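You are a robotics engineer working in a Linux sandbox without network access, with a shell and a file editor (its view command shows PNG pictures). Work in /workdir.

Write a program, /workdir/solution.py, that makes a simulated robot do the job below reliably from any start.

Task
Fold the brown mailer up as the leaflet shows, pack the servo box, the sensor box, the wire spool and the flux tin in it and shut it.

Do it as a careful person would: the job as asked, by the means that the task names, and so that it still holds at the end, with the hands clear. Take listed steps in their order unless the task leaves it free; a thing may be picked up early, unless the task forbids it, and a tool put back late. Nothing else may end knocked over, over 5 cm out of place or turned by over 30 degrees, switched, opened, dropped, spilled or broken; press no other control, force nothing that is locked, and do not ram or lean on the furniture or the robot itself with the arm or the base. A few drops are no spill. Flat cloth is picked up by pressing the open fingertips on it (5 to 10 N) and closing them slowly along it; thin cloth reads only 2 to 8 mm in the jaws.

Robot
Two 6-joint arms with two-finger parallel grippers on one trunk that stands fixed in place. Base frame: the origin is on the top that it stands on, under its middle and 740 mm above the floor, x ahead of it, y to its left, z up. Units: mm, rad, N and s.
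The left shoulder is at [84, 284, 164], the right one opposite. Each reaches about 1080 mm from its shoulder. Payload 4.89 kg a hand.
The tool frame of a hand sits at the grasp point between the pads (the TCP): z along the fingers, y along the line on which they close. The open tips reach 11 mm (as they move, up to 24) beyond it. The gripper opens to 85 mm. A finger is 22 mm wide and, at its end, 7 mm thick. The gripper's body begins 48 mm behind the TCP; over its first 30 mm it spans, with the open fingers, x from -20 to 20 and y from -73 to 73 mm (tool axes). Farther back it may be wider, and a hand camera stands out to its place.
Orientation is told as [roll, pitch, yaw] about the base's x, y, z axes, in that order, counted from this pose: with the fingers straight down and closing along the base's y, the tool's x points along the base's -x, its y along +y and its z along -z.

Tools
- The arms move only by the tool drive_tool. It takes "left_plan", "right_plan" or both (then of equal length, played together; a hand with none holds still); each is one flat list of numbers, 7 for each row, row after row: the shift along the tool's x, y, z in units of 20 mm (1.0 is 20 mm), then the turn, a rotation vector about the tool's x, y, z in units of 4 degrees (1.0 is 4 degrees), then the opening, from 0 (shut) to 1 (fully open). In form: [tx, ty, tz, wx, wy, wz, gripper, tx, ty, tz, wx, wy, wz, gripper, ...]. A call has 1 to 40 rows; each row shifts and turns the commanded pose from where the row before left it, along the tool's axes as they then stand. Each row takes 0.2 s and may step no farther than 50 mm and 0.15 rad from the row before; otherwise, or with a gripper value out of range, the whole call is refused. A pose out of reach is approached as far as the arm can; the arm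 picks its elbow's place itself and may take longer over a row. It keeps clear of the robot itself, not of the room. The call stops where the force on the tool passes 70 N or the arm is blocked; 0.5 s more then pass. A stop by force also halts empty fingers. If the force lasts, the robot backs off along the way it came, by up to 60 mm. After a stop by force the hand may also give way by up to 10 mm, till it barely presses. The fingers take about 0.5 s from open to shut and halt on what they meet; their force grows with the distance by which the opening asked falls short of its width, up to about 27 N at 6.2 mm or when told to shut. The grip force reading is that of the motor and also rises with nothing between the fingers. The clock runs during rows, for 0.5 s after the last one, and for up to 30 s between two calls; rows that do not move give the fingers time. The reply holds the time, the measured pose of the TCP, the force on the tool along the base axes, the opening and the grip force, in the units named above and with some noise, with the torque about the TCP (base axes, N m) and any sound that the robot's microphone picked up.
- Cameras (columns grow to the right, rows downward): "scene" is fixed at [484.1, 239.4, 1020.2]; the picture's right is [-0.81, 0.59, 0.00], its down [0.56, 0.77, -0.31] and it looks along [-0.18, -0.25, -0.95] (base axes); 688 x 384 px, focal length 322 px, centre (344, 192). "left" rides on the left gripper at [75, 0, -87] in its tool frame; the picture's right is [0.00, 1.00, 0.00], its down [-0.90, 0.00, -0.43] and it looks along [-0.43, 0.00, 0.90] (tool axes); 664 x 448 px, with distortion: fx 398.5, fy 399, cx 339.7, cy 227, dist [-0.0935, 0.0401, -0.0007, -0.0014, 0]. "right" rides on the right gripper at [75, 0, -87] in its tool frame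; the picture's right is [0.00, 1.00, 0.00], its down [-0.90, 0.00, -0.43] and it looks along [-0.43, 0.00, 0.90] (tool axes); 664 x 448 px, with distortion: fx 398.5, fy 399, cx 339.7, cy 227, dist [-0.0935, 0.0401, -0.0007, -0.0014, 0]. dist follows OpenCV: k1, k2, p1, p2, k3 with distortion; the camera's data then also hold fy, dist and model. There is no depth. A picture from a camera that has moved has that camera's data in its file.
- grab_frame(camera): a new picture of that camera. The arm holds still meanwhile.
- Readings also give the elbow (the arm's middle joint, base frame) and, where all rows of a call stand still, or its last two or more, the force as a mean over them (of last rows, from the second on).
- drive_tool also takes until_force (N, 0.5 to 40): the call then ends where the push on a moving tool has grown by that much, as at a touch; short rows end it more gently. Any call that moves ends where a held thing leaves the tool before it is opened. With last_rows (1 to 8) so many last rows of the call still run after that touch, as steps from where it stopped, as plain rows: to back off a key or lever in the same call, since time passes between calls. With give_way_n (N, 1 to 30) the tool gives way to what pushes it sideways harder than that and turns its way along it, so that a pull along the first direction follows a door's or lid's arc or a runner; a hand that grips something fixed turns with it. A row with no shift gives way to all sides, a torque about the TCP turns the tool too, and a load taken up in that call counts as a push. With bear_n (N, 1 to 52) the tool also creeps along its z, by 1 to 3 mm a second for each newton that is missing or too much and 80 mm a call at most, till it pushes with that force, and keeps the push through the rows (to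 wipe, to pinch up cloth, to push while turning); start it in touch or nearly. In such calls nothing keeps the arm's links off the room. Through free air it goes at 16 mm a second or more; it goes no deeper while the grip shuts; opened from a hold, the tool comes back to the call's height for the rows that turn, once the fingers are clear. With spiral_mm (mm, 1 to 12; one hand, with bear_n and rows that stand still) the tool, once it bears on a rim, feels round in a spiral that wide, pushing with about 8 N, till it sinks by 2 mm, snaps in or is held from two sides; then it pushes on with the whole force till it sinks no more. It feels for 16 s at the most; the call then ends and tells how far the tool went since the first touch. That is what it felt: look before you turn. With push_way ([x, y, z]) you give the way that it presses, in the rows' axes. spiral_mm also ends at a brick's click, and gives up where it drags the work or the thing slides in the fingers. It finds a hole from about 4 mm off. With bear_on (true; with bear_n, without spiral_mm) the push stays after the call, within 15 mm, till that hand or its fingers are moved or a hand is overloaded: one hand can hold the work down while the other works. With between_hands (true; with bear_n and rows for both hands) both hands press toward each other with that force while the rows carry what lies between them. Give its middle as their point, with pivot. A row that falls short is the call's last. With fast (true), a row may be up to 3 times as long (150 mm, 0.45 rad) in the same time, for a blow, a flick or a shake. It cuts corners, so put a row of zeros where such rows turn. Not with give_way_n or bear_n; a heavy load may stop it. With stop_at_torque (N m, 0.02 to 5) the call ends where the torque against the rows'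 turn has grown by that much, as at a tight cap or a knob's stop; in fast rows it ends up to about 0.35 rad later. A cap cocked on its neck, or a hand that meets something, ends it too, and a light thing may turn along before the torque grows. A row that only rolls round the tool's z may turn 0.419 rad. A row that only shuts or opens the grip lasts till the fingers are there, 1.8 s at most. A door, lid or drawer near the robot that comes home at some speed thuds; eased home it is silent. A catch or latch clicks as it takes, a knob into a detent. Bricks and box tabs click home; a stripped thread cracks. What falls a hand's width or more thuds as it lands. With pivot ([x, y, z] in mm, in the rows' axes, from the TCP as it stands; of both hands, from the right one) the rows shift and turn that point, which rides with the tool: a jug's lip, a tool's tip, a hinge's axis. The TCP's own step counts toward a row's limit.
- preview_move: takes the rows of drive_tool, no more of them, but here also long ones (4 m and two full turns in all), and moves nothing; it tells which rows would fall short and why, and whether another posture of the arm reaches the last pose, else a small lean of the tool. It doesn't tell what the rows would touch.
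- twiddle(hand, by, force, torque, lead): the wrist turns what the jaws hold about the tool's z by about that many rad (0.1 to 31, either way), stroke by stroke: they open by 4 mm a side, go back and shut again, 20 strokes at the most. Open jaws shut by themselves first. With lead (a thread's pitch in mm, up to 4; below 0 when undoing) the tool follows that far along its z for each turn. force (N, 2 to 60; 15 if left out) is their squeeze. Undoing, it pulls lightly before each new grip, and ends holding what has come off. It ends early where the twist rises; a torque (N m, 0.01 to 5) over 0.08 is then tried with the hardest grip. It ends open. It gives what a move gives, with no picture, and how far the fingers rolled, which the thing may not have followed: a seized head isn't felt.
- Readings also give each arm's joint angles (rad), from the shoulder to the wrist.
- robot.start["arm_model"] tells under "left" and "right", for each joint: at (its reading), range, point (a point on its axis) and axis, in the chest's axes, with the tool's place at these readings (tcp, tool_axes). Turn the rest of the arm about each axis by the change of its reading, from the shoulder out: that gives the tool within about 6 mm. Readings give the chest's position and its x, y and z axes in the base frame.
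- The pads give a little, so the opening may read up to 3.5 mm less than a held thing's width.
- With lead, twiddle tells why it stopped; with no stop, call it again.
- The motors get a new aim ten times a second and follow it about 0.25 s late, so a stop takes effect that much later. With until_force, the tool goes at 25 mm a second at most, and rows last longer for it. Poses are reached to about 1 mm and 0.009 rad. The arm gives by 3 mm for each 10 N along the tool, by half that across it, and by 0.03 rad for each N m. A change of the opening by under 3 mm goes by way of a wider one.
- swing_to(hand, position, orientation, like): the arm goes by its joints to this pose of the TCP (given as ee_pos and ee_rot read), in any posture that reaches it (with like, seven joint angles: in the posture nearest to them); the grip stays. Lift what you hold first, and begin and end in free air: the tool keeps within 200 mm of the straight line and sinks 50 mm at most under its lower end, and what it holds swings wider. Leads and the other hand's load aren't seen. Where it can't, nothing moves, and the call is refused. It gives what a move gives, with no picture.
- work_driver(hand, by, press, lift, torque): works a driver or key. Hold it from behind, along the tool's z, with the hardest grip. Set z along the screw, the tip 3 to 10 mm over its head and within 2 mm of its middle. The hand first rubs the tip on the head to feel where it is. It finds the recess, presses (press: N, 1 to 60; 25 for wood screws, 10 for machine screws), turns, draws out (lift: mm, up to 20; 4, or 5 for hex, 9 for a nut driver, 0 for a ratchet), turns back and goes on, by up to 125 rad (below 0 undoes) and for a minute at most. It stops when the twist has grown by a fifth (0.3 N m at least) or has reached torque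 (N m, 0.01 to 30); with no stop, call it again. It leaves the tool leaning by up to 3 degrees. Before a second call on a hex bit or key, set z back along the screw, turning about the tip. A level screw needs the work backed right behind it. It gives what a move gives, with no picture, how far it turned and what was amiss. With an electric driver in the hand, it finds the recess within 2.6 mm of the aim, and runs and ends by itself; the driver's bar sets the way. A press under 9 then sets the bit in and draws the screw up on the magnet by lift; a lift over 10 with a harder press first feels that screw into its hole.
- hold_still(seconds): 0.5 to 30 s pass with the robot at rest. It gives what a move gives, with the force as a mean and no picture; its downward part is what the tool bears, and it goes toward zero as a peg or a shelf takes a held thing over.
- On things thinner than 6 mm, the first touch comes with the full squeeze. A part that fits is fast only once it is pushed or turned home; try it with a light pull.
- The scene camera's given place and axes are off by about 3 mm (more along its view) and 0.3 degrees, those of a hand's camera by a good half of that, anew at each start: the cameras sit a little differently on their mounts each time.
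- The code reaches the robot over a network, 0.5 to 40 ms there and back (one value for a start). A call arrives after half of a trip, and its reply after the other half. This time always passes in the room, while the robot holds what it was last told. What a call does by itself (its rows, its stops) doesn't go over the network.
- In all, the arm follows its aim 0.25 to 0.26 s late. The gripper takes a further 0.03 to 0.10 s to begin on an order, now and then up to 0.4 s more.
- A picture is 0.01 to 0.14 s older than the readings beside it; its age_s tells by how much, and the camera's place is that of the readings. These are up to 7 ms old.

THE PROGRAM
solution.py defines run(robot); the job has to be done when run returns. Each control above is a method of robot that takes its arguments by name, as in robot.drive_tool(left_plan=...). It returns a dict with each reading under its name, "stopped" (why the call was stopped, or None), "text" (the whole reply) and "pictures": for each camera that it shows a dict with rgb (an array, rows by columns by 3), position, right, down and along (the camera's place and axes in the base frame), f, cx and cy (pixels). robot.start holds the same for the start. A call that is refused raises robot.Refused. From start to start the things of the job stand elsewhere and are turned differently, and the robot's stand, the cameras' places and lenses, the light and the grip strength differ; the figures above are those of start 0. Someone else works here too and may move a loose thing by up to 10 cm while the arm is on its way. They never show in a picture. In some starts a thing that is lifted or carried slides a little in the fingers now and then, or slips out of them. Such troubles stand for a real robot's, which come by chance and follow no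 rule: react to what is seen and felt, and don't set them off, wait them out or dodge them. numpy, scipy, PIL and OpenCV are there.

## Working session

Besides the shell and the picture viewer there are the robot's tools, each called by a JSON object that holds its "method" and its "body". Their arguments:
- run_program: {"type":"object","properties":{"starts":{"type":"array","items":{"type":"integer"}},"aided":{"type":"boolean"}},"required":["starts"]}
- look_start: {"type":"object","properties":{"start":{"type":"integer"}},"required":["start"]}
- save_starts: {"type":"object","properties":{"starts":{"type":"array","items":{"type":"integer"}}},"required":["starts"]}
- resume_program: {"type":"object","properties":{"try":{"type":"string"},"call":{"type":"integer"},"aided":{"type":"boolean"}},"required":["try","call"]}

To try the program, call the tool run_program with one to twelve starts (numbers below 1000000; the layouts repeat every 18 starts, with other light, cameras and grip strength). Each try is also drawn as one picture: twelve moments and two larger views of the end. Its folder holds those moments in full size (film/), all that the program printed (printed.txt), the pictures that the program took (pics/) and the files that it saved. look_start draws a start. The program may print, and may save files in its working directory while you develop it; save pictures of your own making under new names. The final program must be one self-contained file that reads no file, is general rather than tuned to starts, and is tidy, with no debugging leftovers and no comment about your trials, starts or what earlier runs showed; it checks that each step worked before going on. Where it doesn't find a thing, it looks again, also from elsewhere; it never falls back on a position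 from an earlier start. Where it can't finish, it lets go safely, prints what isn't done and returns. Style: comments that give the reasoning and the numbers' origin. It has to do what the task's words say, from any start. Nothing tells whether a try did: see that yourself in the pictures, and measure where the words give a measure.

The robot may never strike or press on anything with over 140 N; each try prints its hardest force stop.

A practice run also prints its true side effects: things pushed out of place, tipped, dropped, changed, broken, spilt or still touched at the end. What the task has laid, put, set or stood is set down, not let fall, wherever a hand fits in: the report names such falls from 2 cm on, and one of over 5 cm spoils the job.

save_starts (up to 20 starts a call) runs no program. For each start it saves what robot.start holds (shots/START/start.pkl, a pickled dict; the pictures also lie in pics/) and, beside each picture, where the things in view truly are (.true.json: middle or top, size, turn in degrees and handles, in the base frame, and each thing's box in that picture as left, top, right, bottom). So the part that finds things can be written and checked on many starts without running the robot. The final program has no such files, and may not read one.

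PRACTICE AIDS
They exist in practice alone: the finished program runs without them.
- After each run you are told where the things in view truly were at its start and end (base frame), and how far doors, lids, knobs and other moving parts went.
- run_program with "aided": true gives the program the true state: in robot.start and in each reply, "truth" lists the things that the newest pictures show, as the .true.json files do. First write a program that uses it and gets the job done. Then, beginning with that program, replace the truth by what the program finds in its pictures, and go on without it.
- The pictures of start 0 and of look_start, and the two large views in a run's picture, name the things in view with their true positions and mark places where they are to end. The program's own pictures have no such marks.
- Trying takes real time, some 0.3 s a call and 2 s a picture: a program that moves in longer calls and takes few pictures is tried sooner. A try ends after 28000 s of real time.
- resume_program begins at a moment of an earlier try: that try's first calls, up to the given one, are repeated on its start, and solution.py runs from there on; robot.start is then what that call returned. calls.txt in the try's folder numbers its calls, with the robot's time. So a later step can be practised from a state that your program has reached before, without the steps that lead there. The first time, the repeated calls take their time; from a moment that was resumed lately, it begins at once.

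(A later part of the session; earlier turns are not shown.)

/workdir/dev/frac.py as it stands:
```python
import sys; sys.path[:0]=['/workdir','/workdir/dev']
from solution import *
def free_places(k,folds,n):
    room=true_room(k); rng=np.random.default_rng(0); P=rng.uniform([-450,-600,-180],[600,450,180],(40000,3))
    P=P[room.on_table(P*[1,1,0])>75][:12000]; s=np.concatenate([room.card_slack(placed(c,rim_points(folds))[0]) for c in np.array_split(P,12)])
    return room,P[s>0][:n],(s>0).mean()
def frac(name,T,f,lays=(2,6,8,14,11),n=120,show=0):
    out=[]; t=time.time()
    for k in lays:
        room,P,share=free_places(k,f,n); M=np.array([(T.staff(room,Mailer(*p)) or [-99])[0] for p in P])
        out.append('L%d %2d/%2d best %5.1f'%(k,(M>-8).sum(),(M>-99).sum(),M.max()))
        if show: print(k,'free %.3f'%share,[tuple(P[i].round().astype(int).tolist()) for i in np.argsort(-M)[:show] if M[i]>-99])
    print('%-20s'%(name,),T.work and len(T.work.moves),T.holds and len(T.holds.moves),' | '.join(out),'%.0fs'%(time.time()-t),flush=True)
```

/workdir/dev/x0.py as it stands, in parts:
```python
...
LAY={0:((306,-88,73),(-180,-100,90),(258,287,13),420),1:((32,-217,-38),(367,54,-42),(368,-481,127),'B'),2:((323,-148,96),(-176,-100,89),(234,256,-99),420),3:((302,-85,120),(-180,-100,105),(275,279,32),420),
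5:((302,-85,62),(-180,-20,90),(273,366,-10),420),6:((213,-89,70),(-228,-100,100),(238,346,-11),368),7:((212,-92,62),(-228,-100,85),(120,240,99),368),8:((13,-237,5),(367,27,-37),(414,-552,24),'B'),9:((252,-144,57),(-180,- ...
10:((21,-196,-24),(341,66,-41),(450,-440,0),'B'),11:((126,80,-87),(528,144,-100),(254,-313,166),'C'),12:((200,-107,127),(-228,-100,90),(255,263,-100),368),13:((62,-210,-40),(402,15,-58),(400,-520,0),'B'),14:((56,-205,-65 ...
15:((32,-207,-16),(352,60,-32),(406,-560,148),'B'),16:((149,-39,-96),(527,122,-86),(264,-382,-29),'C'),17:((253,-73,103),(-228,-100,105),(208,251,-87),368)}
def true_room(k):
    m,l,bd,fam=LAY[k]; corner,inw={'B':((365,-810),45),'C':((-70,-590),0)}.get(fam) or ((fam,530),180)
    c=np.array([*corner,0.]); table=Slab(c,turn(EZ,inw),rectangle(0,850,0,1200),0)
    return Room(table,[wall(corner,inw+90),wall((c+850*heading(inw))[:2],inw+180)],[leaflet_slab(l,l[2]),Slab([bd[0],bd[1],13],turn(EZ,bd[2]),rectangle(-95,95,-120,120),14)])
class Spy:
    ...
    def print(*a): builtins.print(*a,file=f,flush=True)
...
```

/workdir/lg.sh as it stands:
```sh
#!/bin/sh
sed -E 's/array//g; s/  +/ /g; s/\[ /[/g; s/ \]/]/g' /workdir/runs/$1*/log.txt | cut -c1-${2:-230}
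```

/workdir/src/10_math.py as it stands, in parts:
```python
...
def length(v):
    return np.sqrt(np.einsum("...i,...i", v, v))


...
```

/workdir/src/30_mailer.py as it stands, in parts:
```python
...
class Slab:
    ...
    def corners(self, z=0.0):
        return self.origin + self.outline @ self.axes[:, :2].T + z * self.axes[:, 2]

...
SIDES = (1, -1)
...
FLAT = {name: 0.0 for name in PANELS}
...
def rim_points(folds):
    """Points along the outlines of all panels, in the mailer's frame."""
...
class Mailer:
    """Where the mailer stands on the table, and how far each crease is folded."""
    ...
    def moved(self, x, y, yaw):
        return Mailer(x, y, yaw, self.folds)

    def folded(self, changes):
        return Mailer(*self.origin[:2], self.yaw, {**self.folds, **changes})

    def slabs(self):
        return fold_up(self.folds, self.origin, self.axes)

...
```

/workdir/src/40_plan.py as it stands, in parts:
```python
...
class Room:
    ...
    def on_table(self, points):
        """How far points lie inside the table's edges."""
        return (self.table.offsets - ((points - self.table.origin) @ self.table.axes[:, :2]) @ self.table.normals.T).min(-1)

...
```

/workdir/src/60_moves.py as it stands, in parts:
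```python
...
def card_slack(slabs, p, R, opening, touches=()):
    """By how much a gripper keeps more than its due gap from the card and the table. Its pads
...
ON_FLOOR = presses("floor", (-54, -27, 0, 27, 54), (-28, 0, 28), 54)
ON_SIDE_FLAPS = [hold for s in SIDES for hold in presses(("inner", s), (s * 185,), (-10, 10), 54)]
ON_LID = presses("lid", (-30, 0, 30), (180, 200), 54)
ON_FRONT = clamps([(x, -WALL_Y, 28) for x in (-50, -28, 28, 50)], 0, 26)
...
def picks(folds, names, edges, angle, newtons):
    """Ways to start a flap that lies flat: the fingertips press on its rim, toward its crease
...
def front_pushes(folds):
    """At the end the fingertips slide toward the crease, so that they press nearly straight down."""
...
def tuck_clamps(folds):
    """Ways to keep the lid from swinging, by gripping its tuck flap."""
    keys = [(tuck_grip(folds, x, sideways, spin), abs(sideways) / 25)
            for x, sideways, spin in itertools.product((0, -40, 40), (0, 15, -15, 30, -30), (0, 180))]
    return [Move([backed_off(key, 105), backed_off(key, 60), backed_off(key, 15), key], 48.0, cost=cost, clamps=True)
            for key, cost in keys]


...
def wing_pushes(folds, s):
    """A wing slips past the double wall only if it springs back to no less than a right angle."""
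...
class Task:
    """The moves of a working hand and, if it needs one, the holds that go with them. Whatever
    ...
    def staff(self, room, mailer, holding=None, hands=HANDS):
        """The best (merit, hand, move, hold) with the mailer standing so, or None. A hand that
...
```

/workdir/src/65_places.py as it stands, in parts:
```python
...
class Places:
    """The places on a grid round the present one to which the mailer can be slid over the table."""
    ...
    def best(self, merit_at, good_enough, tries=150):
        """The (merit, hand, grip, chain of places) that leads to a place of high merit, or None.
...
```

View /workdir/pics/d.png

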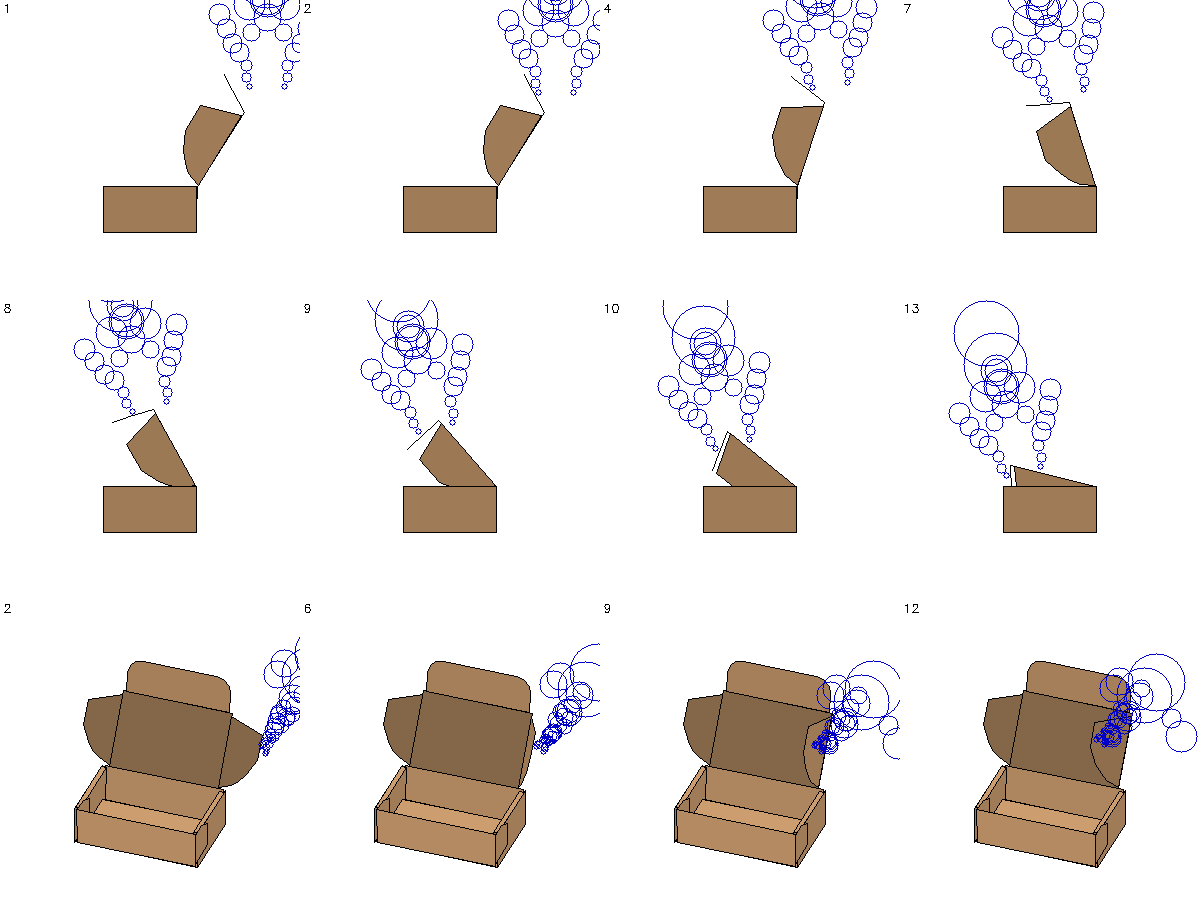

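{"method": "resume_program", "body": {"try": "runs/036_start2", "call": 303, "aided": true}}

```text
start 2: the program crashed; ended at 939 s after 115 calls; force stops 0; side effects: mailer front is still touched; picture: runs/037_start2/film.png
truly, at the start (base frame, mm): brown mailer middle [323.0, -148.0, 2.0], turned 96.0 degrees; servo box middle [182.0, 310.0, 17.0], turned -95.0 degrees; brown mailer inside top [319.0, -149.0, 3.0], turned 96.0 degrees; sensor box middle [282.0, 203.0, 17.0], turned -105.0 degrees; wire spool middle [168.0, 221.0, 17.0], turned -99.0 degrees; flux tin middle [296.0, 292.0, 17.0], turned -79.0 degrees; packing board middle [234.0, 256.0, 4.0], turned -99.0 degrees; brown mailer right front ear middle [395.0, -26.0, 2.0], turned to -0.0 degrees (shut 90.0, open 0.0); brown mailer front wall middle [408.0, -140.0, 2.0], turned to -0.0 degrees (shut 90.0, open 0.0); brown mailer left front ear middle [418.0, -254.0, 2.0], turned to -0.0 degrees (shut 90.0, open 0.0); brown mailer right outer wall middle [311.0, -26.0, 2.0], turned to -0.0 degrees (shut 90.0, open 0.0); brown mailer right wall top middle [308.0, 6.0, 2.0], turned to 0.0 degrees (shut 90.0, open 0.0); brown mailer right inner wall middle [305.0, 38.0, 2.0], turned to 0.0 degrees (shut 90.0, open 0.0); brown mailer left outer wall middle [335.0, -270.0, 2.0], turned to -0.0 degrees (shut 90.0, open 0.0); brown mailer left wall top middle [338.0, -302.0, 2.0], turned to 0.0 degrees (shut 90.0, open 0.0); brown mailer right back ear middle [228.0, -42.0, 2.0], turned to 0.0 degrees (shut 90.0, open 0.0)
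truly, at the end (base frame, mm): brown mailer middle [208.0, -81.0, 2.0], turned 20.0 degrees; servo box middle [215.0, -98.0, 12.0], turned 21.0 degrees; brown mailer inside top [207.0, -77.0, 3.0], turned 20.0 degrees; sensor box middle [199.0, -58.0, 12.0], turned 21.0 degrees; wire spool middle [161.0, -100.0, 12.0], turned 101.0 degrees; flux tin middle [254.0, -64.0, 12.0], turned 121.0 degrees; brown mailer front wall middle [228.0, -134.0, 30.0], turned to 89.6 degrees (shut 90.0, open 0.0); brown mailer left inner wall middle [114.0, -116.0, 58.0], turned to 65.1 degrees (shut 90.0, open 0.0); brown mailer left outer wall middle [103.0, -120.0, 24.0], turned to 51.1 degrees (shut 90.0, open 0.0); brown mailer left back ear middle [110.0, -82.0, 30.0], turned to 84.9 degrees (shut 90.0, open 0.0); brown mailer left wall top middle [87.0, -125.0, 50.0], turned to 53.6 degrees (shut 90.0, open 0.0); brown mailer back wall middle [188.0, -27.0, 31.0], turned to 87.7 degrees (shut 90.0, open 0.0); brown mailer right inner wall middle [289.0, -51.0, 31.0], turned to 86.7 degrees (shut 90.0, open 0.0); brown mailer right wall top middle [293.0, -50.0, 59.0], turned to 92.6 degrees (shut 90.0, open 0.0); brown mailer right outer wall middle [296.0, -49.0, 31.0], turned to 89.5 degrees (shut 90.0, open 0.0); brown mailer lid middle [178.0, 2.0, 106.0], turned to -30.0 degrees (shut 90.0, open 0.0)
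truly, parts that move: brown mailer right front ear turns from 90 (shut) to 0 (open) degrees: -0 at the start, -0 to 90 on the way, 89.5 at the end; brown mailer front wall turns from 90 (shut) to 0 (open) degrees: -0 at the start, -0 to 90.1 on the way, 89.6 at the end; brown mailer left front ear turns from 90 (shut) to 0 (open) degrees: -0 at the start, -10.9 to 150.8 on the way, 88.5 at the end; brown mailer right outer wall turns from 90 (shut) to 0 (open) degrees: -0 at the start, -0 to 90.4 on the way, 89.5 at the end; brown mailer right wall top turns from 90 (shut) to 0 (open) degrees: 0 at the start, -0.1 to 99 on the way, 92.6 at the end; brown mailer right inner wall turns from 90 (shut) to 0 (open) degrees: 0 at the start, 0 to 108.7 on the way, 86.7 at the end; brown mailer left outer wall turns from 90 (shut) to 0 (open) degrees: -0 at the start, -0 to 90.4 on the way, 51.1 at the end; brown mailer left wall top turns from 90 (shut) to 0 (open) degrees: 0 at the start, -0.5 to 99.5 on the way, 53.6 at the end
Traceback (most recent call last):
  File "solution.py", line 1487, in run
    if stage(b,'wing%d'%s): do(b,wing_pushes(F(),s),'push',tuck_clamps(F()),['tuck'],dwell=10)
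                            ~~^^^^^^^^^^^^^^^^^^^^^^^^^^^^^^^^^^^^^^^^^^^^^^^^^^^^^^^^^^^^^^^^
  File "solution.py", line 1442, in do
    if b.mailer.folds['front']>70: b.make_room(task)
                                   ~~~~~~~~~~~^^^^^^
  File "solution.py", line 1271, in make_room
    self.slide(*found[1:])
    ~~~~~~~~~~^^^^^^^^^^^^
  File "solution.py", line 1253, in slide
    self.park(OTHER[hand], self.room.pose_slack(hand, p, R, grip.opening)[2:], (rims, np.full(rims.shape[1], 10.0)))
    ~~~~~~~~~^^^^^^^^^^^^^^^^^^^^^^^^^^^^^^^^^^^^^^^^^^^^^^^^^^^^^^^^^^^^^^^^^^^^^^^^^^^^^^^^^^^^^^^^^^^^^^^^^^^^^^^
  File "solution.py", line 1200, in park
    raise Trouble(f"the {hand} arm cannot make way")
<run_path>.Trouble: the right arm cannot make way
```

```bash
cd /workdir; ./lg.sh 037 260
```

```text
== STAGE end 303
task 0.1s 0.0s (0.0, 'left', ([88.8, -10. , 94.1]), ([0., 0., -100.]), None)
truth [312.0, -57.0, 2.0] 158.0 front=88 back?=86 lid=-29 tuck?=23 fe+?=89 be+?=89 o+?=89 t+=79 i+?=100 fe-=88 be-=87 o-=51 t-=53 i-=64
 #305 l t655 [88.1 -8.8 93.7] F [-0.8 -0.2 0.2] w0.0 H [-0.4 0. 0.3] [0. 0.] 158.0 
 #306 l t658 [86.1 -7.7 84.5] F [-0.2 -0.6 4.7] w0.0 t+=92 i+=86 H [-0.5 -0.5 -0.6] [0. 0.] 158.0 stopped in row 12 (left hand): the force on the tool changed by as muc 
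 #307 l t660 [86.1 -7.7 84.5] F [0.1 -0.2 3.6] w0.0 i+=86 H [-0.1 0.7 0.3] [0. 0.] 158.0 
 #308 l t662 [87.4 -9.2 93.8] F [-0. 0.3 0.] w0.0 H [1.1 0. -0.9] [0. 0.] 158.0 
 #309 l t662 [89. -9.9 124.5] F [0.8 0.5 -0.2] w0.0 H [-0.1 -0.3 -1.] [0. 0.] 158.0 
truth [312.0, -57.0, 2.0] 158.0 front?=88 back?=86 lid?=-29 tuck?=23 fe+=89 be+?=89 o+=89 t+=92 i+=86 fe-=88 be-=87 o-=51 t-=53 i-=64
task 0.0s 0.0s (0.0, 'left', ([-88.8, -10. , 94.1]), ([0., 0., -100.]), None)
truth [312.0, -57.0, 2.0] 158.0 front=88 back=87 lid=-29 tuck=23 fe+?=89 be+?=89 o+?=89 t+?=92 i+?=86 fe-=88 be-=87 o-=51 t-=53 i-=64
 #313 l t669 [-89.8 -9.2 92.3] F [0.1 -0.4 0.6] w0.0 H [-0.5 -0.3 0.2] [0. 0.] 158.0 
 #314 l t672 [-89.6 -10.2 84.7] F [0.4 0.6 3.] w0.0 be-=85 o-=51 i-=66 H [-0.2 0. 0.3] [0. 0.] 158.0 stopped in row 12 (left hand): the force on the tool changed by as muc 
 #315 l t674 [-89.6 -10.2 84.7] F [-0. 0.2 2.9] w0.0 H [-0.2 0. -0.5] [0. 0.] 158.0 
 #316 l t675 [-88.6 -10.1 95.] F [0.1 -0.5 -0.3] w0.0 i-=65 H [0.1 -0.1 -0.3] [0. 0.] 158.0 
 #317 l t676 [-87.8 -10.6 123.7] F [-0.5 -0.2 -1.1] w0.0 H [-0.8 0.2 0.2] [0. 0.] 158.0 
truth [312.0, -57.0, 2.0] 158.0 front=88 back=87 lid=-29 tuck=23 fe+?=89 be+?=89 o+?=89 t+?=92 i+?=86 fe-=88 be-=85 o-=51 t-=53 i-=65
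time: 676.0
left_ee_pos: [397.4, -80.1, 123.7]
left_ee_rot: [-0.002, 0.004, 1.19]
left_force: [0.5, 0.0, -1.1]
left_torque: [0.0, 0.02, 0.01]
left_gripper_width: 0.0
left_grip_force: 19.7
left_joint angles: [0.752, 0.356, 0.0, 1.74, 2.1, 1.567, 1.943]
left_elbow: [163.5, 315.5, 562.7]
right_ee_pos: [605.8, -245.7, 125.9]
right_ee_rot: [0.002, -0.005, -1.951]
right_force: [0.7, -0.5, 0.2]
right_torque: [-0.01, 0.01, 0.01]
right_gripper_width: 34.3
right_grip_force: 0.0
right_joint angles: [0.075, 0.291, 0.0, 1.824, 2.115, 1.576, 2.026]
right_elbow: [180.3, -404.3, 572.5]
left joints allow a turn about the tool's z of: [4.887, -1.047]
chest position: [-0.1, 0.0, 163.9]
chest axes: [[1.0, 0.0, 0.0], [0.0, 1.0, 0.0], [0.0, 0.0, 1.0]]
== STAGE pack 319
servo box (np.float64(-1.3210339413837926), 'right')
 #321 l t696 [-72.9 -102.3 491.7] F [-0.2 0.3 -1.1] w0.0 H [-0.9 1.2 0.5] [0. 0.] 158.0 
 #322 r t704 [220.4 -292.5 126.] F [0.5 0.1 1.1] w72.6 H [0.4 0.5 -0.7] [0. 0.] 158.0 
 #323 r t705 [257.9 -292.6 125.9] F [0.3 -0.2 -0.1] w72.6 H [0.6 0.6 0.4] [0. 0.] 158.0 
 #324 r t706 [259.7 -291. 60.2] F [0.3 -0.6 -1.2] w72.6 H [-0.2 -0.2 -0.2] [0. 0.] 158.0 
 #325 r t708 [261.1 -293.4 34.9] F [0.1 -0.4 -0.1] w72.6 H [-0.3 0.2 -0.5] [0. 0.] 158.0 
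 #326 r t709 [261.1 -293.4 35.3] F [0.1 -0.2 0.5] w51.7 H [-0.7 -0.4 0.2] [0. 0.] 158.0 
 #327 r t710 [259.7 -293.8 45.3] F [-1.3 0.6 -0.1] w51.7 H [-0.2 -0.1 -0.6] [0. 0.] 158.0 
 #328 r t712 [259. -293.4 124.2] F [-0. 0.1 0.2] w51.7 H [0.1 -0.2 0.] [0. 0.] 158.0 
 #329 r t714 [259. -293.4 124.2] F [0.1 0.1 -0.1] w51.7 H [0.3 0.1 -0.3] [0. 0.] 158.0 
 #330 r t717 [-0.4 -21.8 141.] F [0.4 0.1 0.8] w51.7 H [0.6 0.1 0.] [0. 0.] 158.0 
 #331 r t718 [0.3 -20.4 104.7] F [0.6 -0.1 -0.4] w51.7 H [0.6 -0.3 -0.2] [0. 0.] 158.0 
 #332 r t720 [0.9 -22.3 39.3] F [0.3 0.2 -0.6] w51.7 H [-0.5 0.1 -0.3] [0. 0.] 158.0 
 #333 r t722 [0.3 -20.6 30.6] F [-0.2 0.2 0.9] w51.7 i+=86 H [0.1 0.8 -0.4] [0. 0.] 158.0 stopped in row 6 (right hand): the force on the tool changed by as muc 
 #334 r t724 [0.3 -20.6 30.6] F [0. -0.3 -0.1] w59.5 H [-0.9 -0.6 -0.2] [0. 0.] 158.0 
 #335 r t725 [-0.3 -16.5 35.5] F [0.6 0. 0.1] w59.5 H [0.4 0.1 -0.5] [0. 0.] 158.0 
 #336 r t726 [0.6 -14.4 139.4] F [0.5 0.2 -0.2] w59.5 H [0.3 0.2 0.3] [0. 0.] 158.0 
truth [312.0, -57.0, 2.0] 158.0 front=88 back=87 lid=-29 tuck=23 fe+=89 be+?=89 o+=89 t+=92 i+=86 fe-=88 be-?=85 o-?=51 t-?=53 i-=65
[('servo box', ([0.4, -17.1, 12.]), 0.0, 0), ('sensor box', ([125.2, -229.8, 17.]), -263.0, 0), ('wire spool', ([237.7, -203.8, 17.]), -257.0, 0), ('flux tin', ([145.6, -317.6, 17.]), -237.0, 0)]
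sensor box (np.float64(-1.2911854745325242), 'right')
 #338 r t730 [126.1 -230.6 122.8] F [0.1 -0.3 -0.6] w70.3 H [0.2 0.2 0.2] [0. 0.] 158.0 
 #339 r t731 [126. -231.5 57.6] F [0.4 0.5 0.] w70.3 H [-0.8 0.6 -0.3] [0. 0.] 158.0 
 #340 r t732 [124.9 -229. 33.6] F [0.7 0.1 -0.2] w70.3 H [-0.5 -1.1 -0.5] [0. 0.] 158.0 
 #341 r t734 [124.9 -229.1 34.] F [0.4 0. 0.3] w49.3 H [0.5 -0.2 -0.2] [0. 0.] 158.0 
 #342 r t735 [125.2 -229.4 43.8] F [0.7 -0.2 0.5] w49.3 H [-0.2 -0.2 0.4] [0. 0.] 158.0 
 #343 r t737 [124.8 -227.6 123.9] F [-0. 0.1 0.1] w49.3 H [-1.3 0.2 -0.7] [0. 0.] 158.0 
 #344 r t738 [124.8 -227.6 123.9] F [0.1 -0.1 -0.2] w49.3 H [-0.2 -0.3 0.2] [0. 0.] 158.0 
 #345 r t742 [-0.8 28.6 137.6] F [0.7 0.5 0.3] w49.3 H [0.7 0.3 -1.2] [0. 0.] 158.0 
 #346 r t743 [1.1 25.9 97.4] F [0.2 -0.1 0.3] w49.3 H [-0.5 -0.3 0.2] [0. 0.] 158.0 
 #347 r t745 [-0.6 26.9 36.7] F [0.7 -0.4 -1.] w49.3 H [-0.4 -0.1 0.5] [0. 0.] 158.0 
 #348 r t747 [-0.6 26.4 28.8] F [-0.9 -0.7 1.5] w49.3 H [-0.8 0.2 -0.1] [0. 0.] 158.0 stopped in row 6 (right hand): the force on the tool changed by as muc 
 #349 r t748 [-0.6 26.4 28.8] F [-0.1 -0. 0.2] w57.5 H [-0.1 -0.7 0.4] [0. 0.] 158.0 
 #350 r t749 [0.7 26.2 36.8] F [0.2 0.1 -0.7] w57.5 H [-0.2 0.6 -0.1] [0. 0.] 158.0 
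 #351 r t751 [-0.1 27.5 139.7] F [0.2 0.2 -0.7] w57.5 H [-0.1 0.6 0.2] [0. 0.] 158.0 
truth [312.0, -57.0, 2.0] 158.0 front=88 back=87 lid=-29 tuck=23 fe+?=89 be+=89 o+?=89 t+=92 i+=86 fe-?=88 be-?=85 o-?=51 t-?=53 i-=65
[('servo box', ([0.4, -17.1, 12.]), 0.0, 0), ('sensor box', ([-1. , 26.6, 12.]), 0.0, 0), ('wire spool', ([237.7, -203.8, 17.]), -257.0, 0), ('flux tin', ([145.6, -317.6, 17.]), -237.0, 0)]
wire spool (np.float64(-0.43757446881718387), 'right')
 #353 r t759 [214.6 -195.8 129.7] F [-0.3 -1. 0.5] w57.5 H [0.6 0. 0.4] [0. 0.] 158.0 
 #354 r t760 [238.2 -203.9 125.2] F [-0.1 -0.1 -0.3] w57.5 H [0.1 0. -0.4] [0. 0.] 158.0 
 #355 r t762 [235.1 -205. 62.5] F [-0.3 -0. 0.3] w57.5 H [-0.9 -0.6 -0.6] [0. 0.] 158.0 
 #356 r t763 [236.7 -205.2 36.5] F [-0.4 -0.1 0.4] w57.5 H [-0.1 -0.3 0.3] [0. 0.] 158.0 
 #357 r t765 [236.7 -205.3 36.7] F [0.1 0.3 0.3] w37.5 H [0.2 0.2 0.1] [0. 0.] 158.0 
 #358 r t766 [237.6 -204.5 46.2] F [-0. 1.2 0.] w37.5 H [-0.4 -0.1 -0.2] [0. 0.] 158.0 
 #359 r t768 [238. -204.1 125.2] F [-0.1 0.4 -0.1] w37.5 H [0.1 0.3 -0.5] [0. 0.] 158.0 
 #360 r t769 [238. -204.1 125.2] F [0.1 -0. -0.5] w37.5 H [0.1 0.3 0.4] [0. 0.] 158.0 
 #361 r t772 [-51.5 1.7 142.4] F [0.3 -0.7 1.] w37.5 H [0.5 -0.2 0.4] [0. 0.] 158.0 
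 #362 r t773 [-51.3 0.8 102.4] F [0.2 0.1 -0.1] w37.5 H [0.3 0.3 0.] [0. 0.] 158.0 
 #363 r t775 [-51.9 -0.4 38.8] F [-0.6 -0. -1.1] w37.5 H [0.1 0.1 0.9] [0. 0.] 158.0 
 #364 r t776 [-51.3 0.5 31.7] F [-0.1 -0. 0.3] w37.5 H [-0.6 -1. 0.5] [0. 0.] 158.0 stopped in row 5 (right hand): the force on the tool changed by as muc 
 #365 r t778 [-51.3 0.5 31.6] F [0.1 0. 0.4] w45.0 H [1. -0.6 0.9] [0. 0.] 158.0 
 #366 r t778 [-52.3 0.9 38.1] F [0.3 0.4 -0.1] w45.0 H [-0.3 1. -0.3] [0. 0.] 158.0 
 #367 r t780 [-51.2 2.6 137.4] F [-0.1 0.5 0.] w45.0 H [-0.6 -0. 0.1] [0. 0.] 158.0 
truth [312.0, -57.0, 2.0] 158.0 front=88 back=87 lid=-29 tuck=23 fe+?=89 be+?=89 o+?=89 t+?=92 i+?=86 fe-=88 be-=85 o-=51 t-=53 i-=65
[('servo box', ([0.8, -18. , 12.]), 1.0, 0), ('sensor box', ([-0.6, 25.6, 12.]), 0.0, 0), ('wire spool', ([-49.8, 0.4, 12.]), -279.0, 0), ('flux tin', ([145.6, -317.6, 17.]), -237.0, 0)]
flux tin (np.float64(-0.5744090884292015), 'right')
 #369 r t783 [146.7 -315.5 123.4] F [-0.4 -0.3 -0.5] w59.6 H [0.1 -0.3 1.1] [0. 0.] 158.0 
 #370 r t784 [146.4 -313.6 60.6] F [-0.6 0.1 0.] w59.6 H [0.4 0.3 1.1] [0. 0.] 158.0 
 #371 r t786 [147.9 -315.7 37.] F [0.5 0.1 -0.1] w59.6 H [0.1 0.6 0.3] [0. 0.] 158.0 
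 #372 r t787 [147.8 -315.7 37.1] F [0. -0. 0.1] w38.7 H [-0.8 0.1 0.1] [0. 0.] 158.0 
 #373 r t788 [147.8 -315.5 44.8] F [0.5 -0.7 -0.5] w38.7 H [-0.4 -0.3 -1.1] [0. 0.] 158.0 
 #374 r t790 [146.6 -317.4 124.5] F [-0.1 -0.2 -0.] w38.7 H [-0.3 -0. 0.] [0. 0.] 158.0 
 #375 r t792 [146.6 -317.5 124.5] F [0. 0.1 -0.2] w38.7 H [-0.6 -0.3 -0.4] [0. 0.] 158.0 
 #376 r t794 [53.9 4. 138.4] F [-0.7 0.6 0.2] w38.7 H [0.7 -0.1 0.4] [0. 0.] 158.0 
 #377 r t795 [51.2 3.9 98.3] F [1.2 0. 0.1] w38.7 H [0.9 0.1 -0.4] [0. 0.] 158.0 
 #378 r t798 [52. 2.9 37.9] F [0.1 -0.3 -0.3] w38.7 H [1. -0. 0.7] [0. 0.] 158.0 
 #379 r t799 [51.1 2.3 32.] F [-0.3 -0. -0.1] w38.7 H [0.5 -0.8 -0.7] [0. 0.] 158.0 stopped in row 6 (right hand): the force on the tool changed by as muc 
 #380 r t800 [51.1 2.3 32.] F [0.3 -0.1 0.1] w46.6 H [0.4 -0.2 1.] [0.6 1.3] 159.0 
 #381 r t801 [51.6 -0.3 39.] F [0.4 0.1 1.2] w46.6 H [-0.4 0.5 -1.1] [0.6 1.3] 159.0 
 #382 r t803 [50.8 1.8 139.8] F [0.6 -0.2 0.5] w46.6 H [-0.4 0. 0.2] [0.6 1.3] 159.0 
truth [311.0, -58.0, 2.0] 159.0 front=88 back=87 lid=-29 tuck=23 fe+=89 be+=89 o+=89 t+=92 i+=86 fe-?=88 be-?=85 o-?=51 t-?=53 i-?=65
[('servo box', ([0.5, -18. , 12.]), 0.0, 0), ('sensor box', ([-0.2, 25.6, 12.]), 0.0, 0), ('wire spool', ([-50.3, -0. , 12.]), -279.0, 0), ('flux tin', ([48.7, 1.5, 12.]), -260.0, 0)]
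== STAGE wing1 384
slid [311. -58. 159.] [211. -83. 19.]
truth [208.0, -83.0, 2.0] 20.0 front=89 back=87 lid?=-29 tuck?=23 fe+=89 be+?=89 o+?=89 t+=92 i+=86 fe-=88 be-=84 o-=51 t-=53 i-=65
task 0.5s 129.9s (0.0, 'left', ([137.2, 114.4, 126.3]), ([-42.3, -25.1, -87.1]), (([-40. , 122.8, 187.6]), ([0. , -15.6, -98.8])))
truth [209.0, -82.0, 2.0] 20.0 front?=89 back=87 lid=-29 tuck=23 fe+?=89 be+=89 o+?=89 t+=92 i+?=86 fe-?=88 be-=84 o-?=51 t-=53 i-=65
 #402 l t875 [137.4 132.4 125.] F [0.2 -0.6 -0.2] w0.0 H [-1. 0.6 -0.1] [0. 0.] 20.0 
 #403 l t877 [127.5 79.1 147.2] F [1.1 0.8 -0.2] w0.0 w+=42 H [-1.3 -1.3 -0.3] [-2.9 -2.1] 18.0 
 #404 l t879 [87.1 59.9 153.3] F [1.1 -0.8 1.4] w0.0 w+=111 H [-1.9 -0.6 0.6] [-2.6 -1.2] 19.0 
 #405 l t881 [53.7 59.7 139.8] F [1.4 -1.2 0.1] w0.0 tuck=23 w+=157 H [-2.5 0.3 0.1] [-1.6 -1.5] 19.0 
 #406 l t892 [53.8 59.8 139.9] F [0.9 -0.6 0.5] w0.0 w+=157 H [-1.2 0.6 0.2] [-1.3 -0.6] 20.0 
 #407 l t894 [120.7 59. 154.3] F [-0.4 -0.1 -0.6] w0.0 tuck=23 w+=93 H [-0.1 0.1 0.2] [0. 0.] 20.0 
 #408 l t895 [146.9 27.2 213.1] F [0.3 0.9 -0.3] w0.0 H [0. 0. 0.3] [0. 0.] 20.0 
truth [209.0, -82.0, 2.0] 20.0 front?=89 back=87 lid=-30 tuck=23 fe+?=89 be+=89 w+=93 o+=89 t+=92 i+=86 fe-?=88 be-?=84 o-?=51 t-?=53 i-=65
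== STAGE wing-1 413
```

```bash
cd /workdir; export OMP_NUM_THREADS=1 OPENBLAS_NUM_THREADS=1
cat > dev/f4.py <<'E'
from frac import *
pk=Task(picks(FLAT,['front'],[(x,-114.5) for x in (-55,-32,32,55)],50,15),ON_FLOOR)
f={**FLAT,'front':22}
pu=Task(front_pushes(f),ON_FLOOR+ON_SIDE_FLAPS+ON_LID)
for k,(m,*_) in LAY.items():
    room=true_room(k); M=Mailer(*m)
    def merit(M): 
        a=pk.staff(room,M); b=a and pu.staff(room,M.folded(f)); return (a[0] if a else -99),(b[0] if b else -99)
    r=merit(M); best=None
    if min(r)<-10:
        D=np.array([(x,y) for x in range(-250,251,25) for y in range(-250,251,25)]); D=D[np.argsort(length(D))]
        for d in D:
            N=M.moved(m[0]+d[0],m[1]+d[1],m[2])
            if room.on_table(N.origin)<75 or room.card_slack(N.origin+rim_points(FLAT)@N.axes.T)<0: continue
            q=merit(N)
            if min(q)>-8: best=d,np.round(q,1); break
    print(k,LAY[k][3],m,np.round(r,1),'card',round(float(room.card_slack(M.origin+rim_points(FLAT)@M.axes.T))),best,flush=True)
E
timeout 500 python3 dev/f4.py
```

```text
0 420 (306, -88, 73) [ 0.  -0.3] card 33 None
1 B (32, -217, -38) [-99 -99] card -43 (array([-25,  50]), array([-1.8, -1.7]))
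2 420 (323, -148, 96) [ 0.  -0.8] card 55 None
3 420 (302, -85, 120) [0. 0.] card 5 None
5 420 (302, -85, 62) [0. 0.] card 88 None
6 368 (213, -89, 70) [0. 0.] card 53 None
7 368 (212, -92, 62) [0. 0.] card 8 None
8 B (13, -237, 5) [-99 -99] card -14 (array([-75,  25]), array([-3.7, -4.9]))
9 420 (252, -144, 57) [0. 0.] card 35 None
10 B (21, -196, -24) [-99 -99] card -9 (array([-25,  25]), array([-2.8, -1.7]))
11 C (126, 80, -87) [-99 -99] card -10 None
12 368 (200, -107, 127) [-0.8  0. ] card 10 None
13 B (62, -210, -40) [-99 -99] card -33 (array([-25,  50]), array([-2.2, -1.7]))
14 B (56, -205, -65) [-99 -99] card -51 (array([-100,   75]), array([-2.,  0.]))
15 B (32, -207, -16) [-4.6 -7.1] card -4 None
16 C (149, -39, -96) [-99 -99] card -6 None
17 368 (253, -73, 103) [ 0.  -0.6] card -1 None
```

View /workdir/runs/037_start2/film.png

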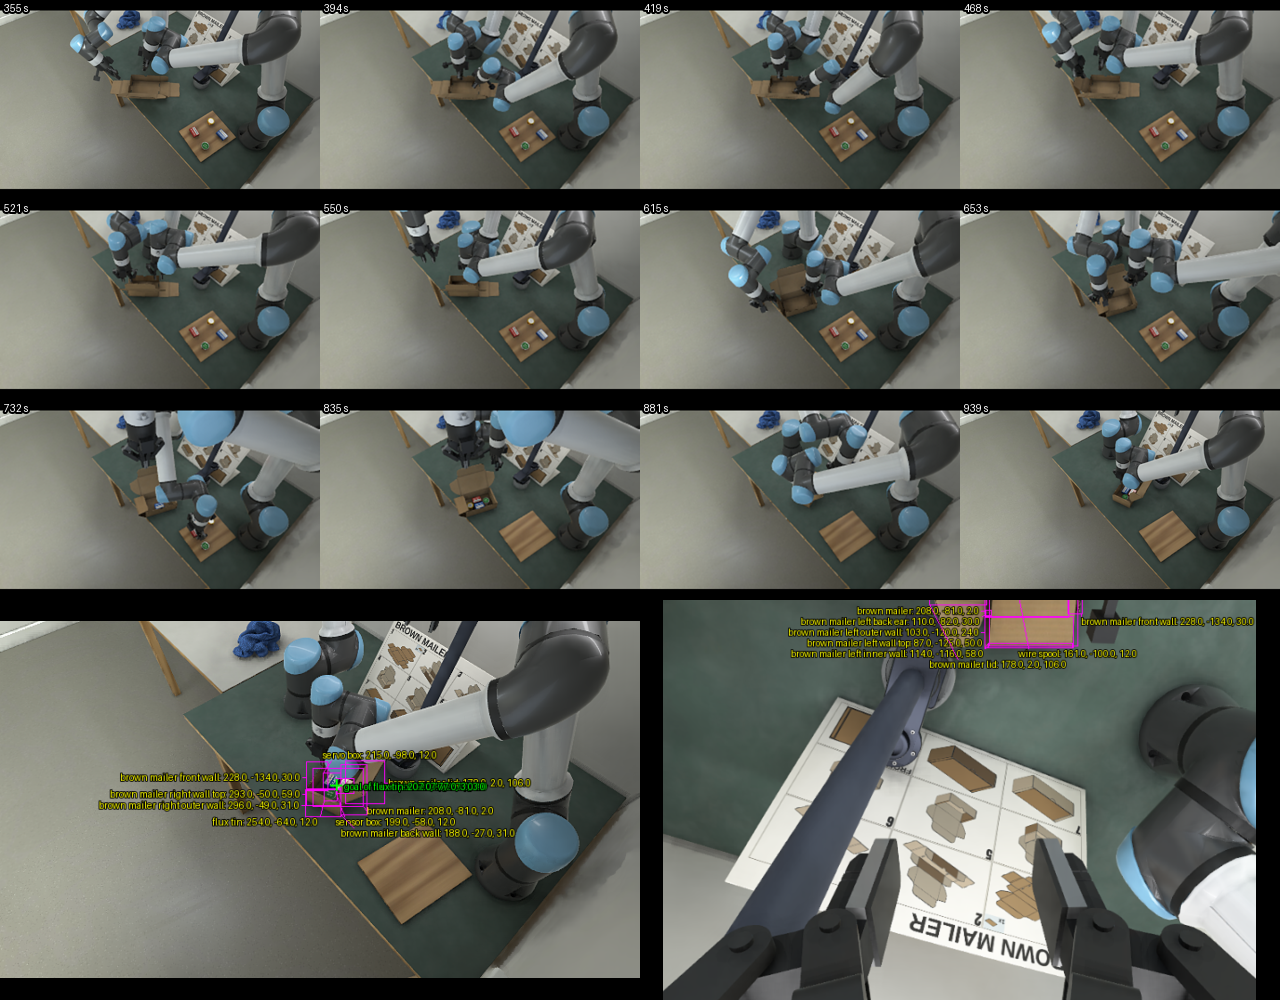

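```bash
cd /workdir; export OMP_NUM_THREADS=1 OPENBLAS_NUM_THREADS=1; cat >> dev/draw.py <<'E'
def plan(room,mailers,title='',size=430,scale=.33,balls=()):
    im=np.full((size,size,3),255,np.uint8); pr=lambda P:np.stack([size/2-scale*(P[...,1]+100),size*.55-scale*(P[...,0]-60)],-1).astype(np.int32)
    cv2.fillPoly(im,[pr(room.table.corners())],(200,225,200))
    for t in room.things: cv2.polylines(im,[pr(t.corners())],True,(0,0,200))
    for i,m in enumerate(mailers):
        for s in m.slabs().values(): cv2.polylines(im,[pr(s.corners())],True,[(0,90,160),(200,0,0),(0,160,0),(160,0,160)][i%4])
    for c,r in (((60,420),75),((60,-420),75),((0,0),54),((-60,0),32)): cv2.circle(im,tuple(pr(np.array(c,float)).tolist()),int(r*scale),(0,0,0))
    for c,r in balls: cv2.circle(im,tuple(pr(np.array(c,float)).tolist()),int(r*scale),(120,120,120))
    cv2.putText(im,title,(3,12),0,.4,(0,0,0)); return im
E
cat > dev/f4.py <<'E'
from draw import *
ims=[plan(true_room(k),[Mailer(*LAY[k][0])],str(k)) for k in (1,8,14,11,16,3)]
cv2.imwrite('/workdir/pics/d.png',np.vstack([np.hstack(ims[i:i+3]) for i in (0,3)]))
E
python3 dev/f4.py; python3 -c "
from PIL import Image
ims=[Image.open(f'/workdir/shots/{k}/pics/000_scene.png') for k in (1,14,11,16)]
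W=Image.new('RGB',(1376,768))
for i,m in enumerate(ims): W.paste(m,(688*(i%2),384*(i//2)))
W.save('/workdir/pics/d2.png')"
```

```text
(no output)
```

View /workdir/pics/d.png

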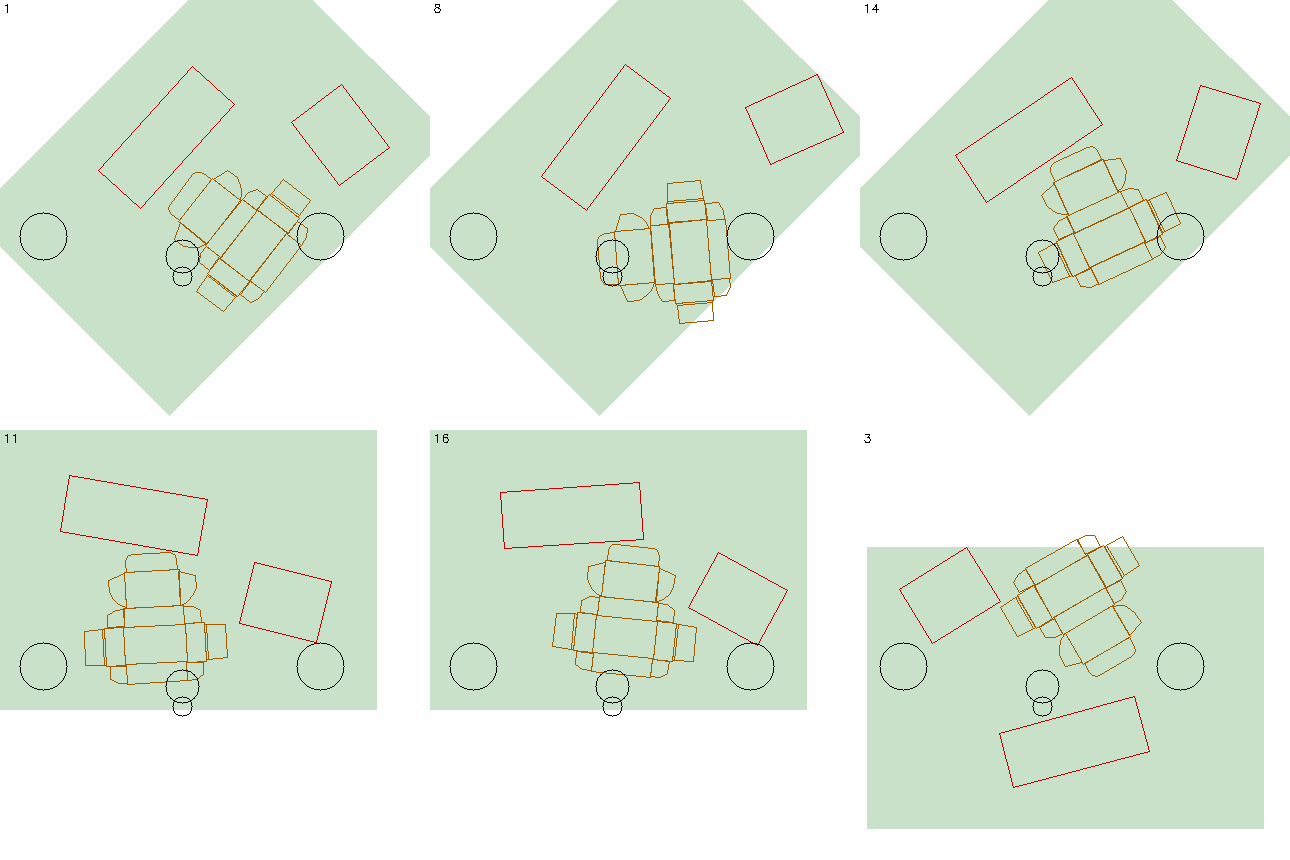

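View /workdir/pics/d2.png

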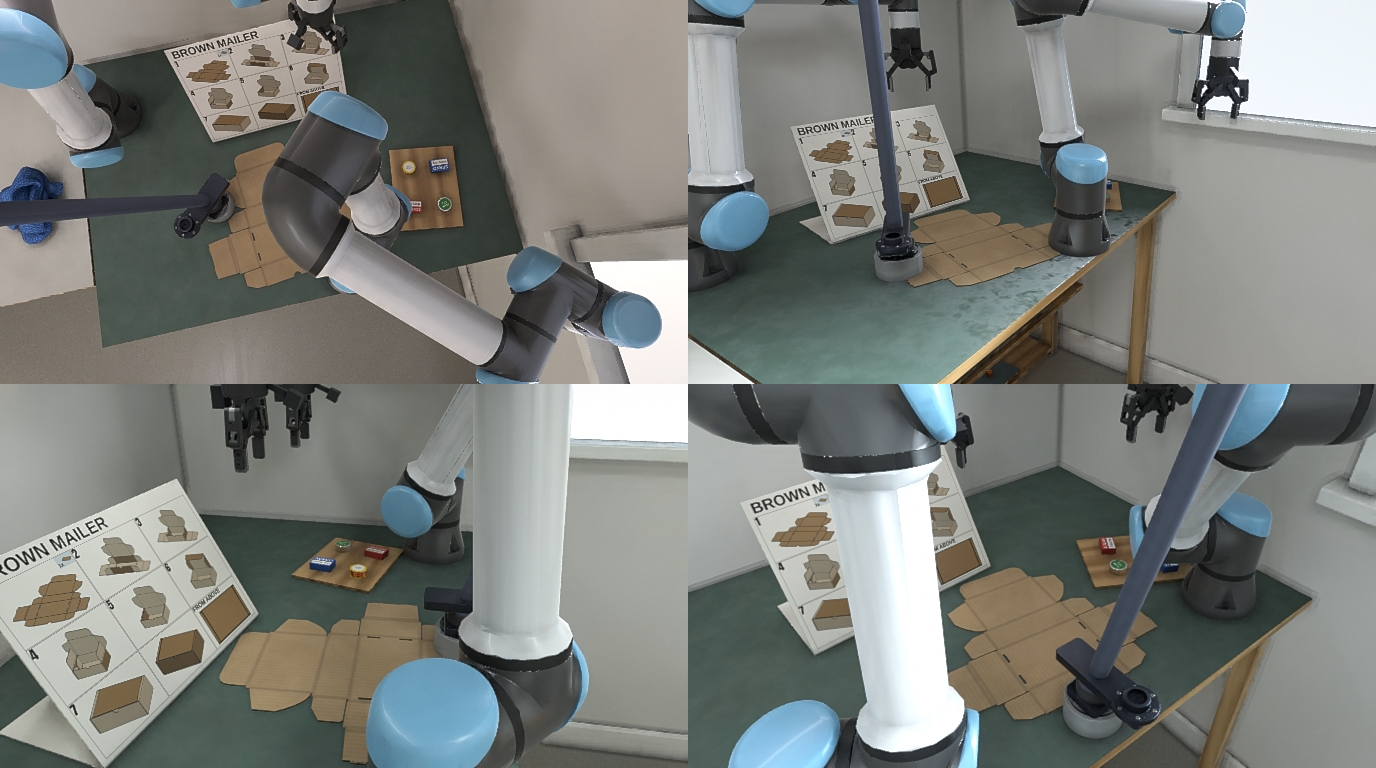

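```bash
cd /workdir; export OMP_NUM_THREADS=1 OPENBLAS_NUM_THREADS=1; cat > dev/f4.py <<'E'
from frac import *
import cProfile,pstats
f={**FLAT,'front':88,'back':87,'lid':-29,'tuck':23}
for s in SIDES:
    for e in ('front ear','back ear','outer','top','inner'): f[e,s]=90
room=true_room(2); M=Mailer(311,-58,159,f)
t=time.time(); T=Task(wing_pushes(f,1),tuck_clamps(f),['tuck']); print('task',time.time()-t)
grips=[h for h in ON_FRONT if h.cost<.7 and abs(h.p[3,0])<40]
t=time.time(); P=Places(room,M,grips); print('places',time.time()-t,len(P.places),np.isfinite(P.costs).sum(),len(grips))
n=[0]
def me(p): n[0]+=1; return (T.staff(room,M.moved(*p)) or [-np.inf])[0]
pr=cProfile.Profile(); pr.enable()
t=time.time(); r=P.best(me,T.ideal-3); print('best',time.time()-t,n,r[0])
pr.disable(); pstats.Stats(pr).sort_stats('tottime').print_stats(10)
pr=cProfile.Profile(); pr.enable(); P=Places(room,M,grips[:2]); pr.disable(); pstats.Stats(pr).sort_stats('tottime').print_stats(8)
E
python3 dev/f4.py | cut -c1-150 | grep -v '^$'
```

```text
task 1.2934544086456299
places 36.81605625152588 9604 6140 12
best 0.10673928260803223 [1] -2.2186026052413794
         4384 function calls (4382 primitive calls) in 0.107 seconds
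   Ordered by: internal time
   List reduced from 122 to 10 due to restriction <10>
   ncalls  tottime  percall  cumtime  percall filename:lineno(function)
       19    0.054    0.003    0.061    0.003 /workdir/solution.py:183(ball_gap)
      136    0.017    0.000    0.017    0.000 {method 'reduce' of 'numpy.ufunc' objects}
       28    0.013    0.000    0.024    0.001 /workdir/solution.py:208(distance)
        6    0.002    0.000    0.047    0.008 /workdir/solution.py:353(arm_slack)
        7    0.002    0.000    0.011    0.002 /workdir/solution.py:328(mast_gap)
       75    0.002    0.000    0.002    0.000 {built-in method numpy._core._multiarray_umath.c_einsum}
        6    0.002    0.000    0.004    0.001 /workdir/solution.py:120(forward_kinematics)
        2    0.001    0.001    0.093    0.047 /workdir/solution.py:1029(_options)
        6    0.001    0.000    0.003    0.001 /workdir/solution.py:73(inverse_kinematics)
         24717 function calls in 9.604 seconds
   Ordered by: internal time
   List reduced from 197 to 8 due to restriction <8>
   ncalls  tottime  percall  cumtime  percall filename:lineno(function)
      632    3.441    0.005    5.137    0.008 /workdir/solution.py:208(distance)
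     2098    2.231    0.001    2.231    0.001 {method 'reduce' of 'numpy.ufunc' objects}
      166    1.457    0.009    1.931    0.012 /workdir/solution.py:183(ball_gap)
        8    0.788    0.098    6.368    0.796 /workdir/solution.py:353(arm_slack)
      158    0.406    0.003    2.054    0.013 /workdir/solution.py:328(mast_gap)
        8    0.324    0.041    0.380    0.047 /workdir/solution.py:120(forward_kinematics)
      632    0.156    0.000    0.156    0.000 {built-in method numpy._core._multiarray_umath.c_einsum}
      150    0.150    0.001    2.756    0.018 /workdir/solution.py:344(card_slack)
```

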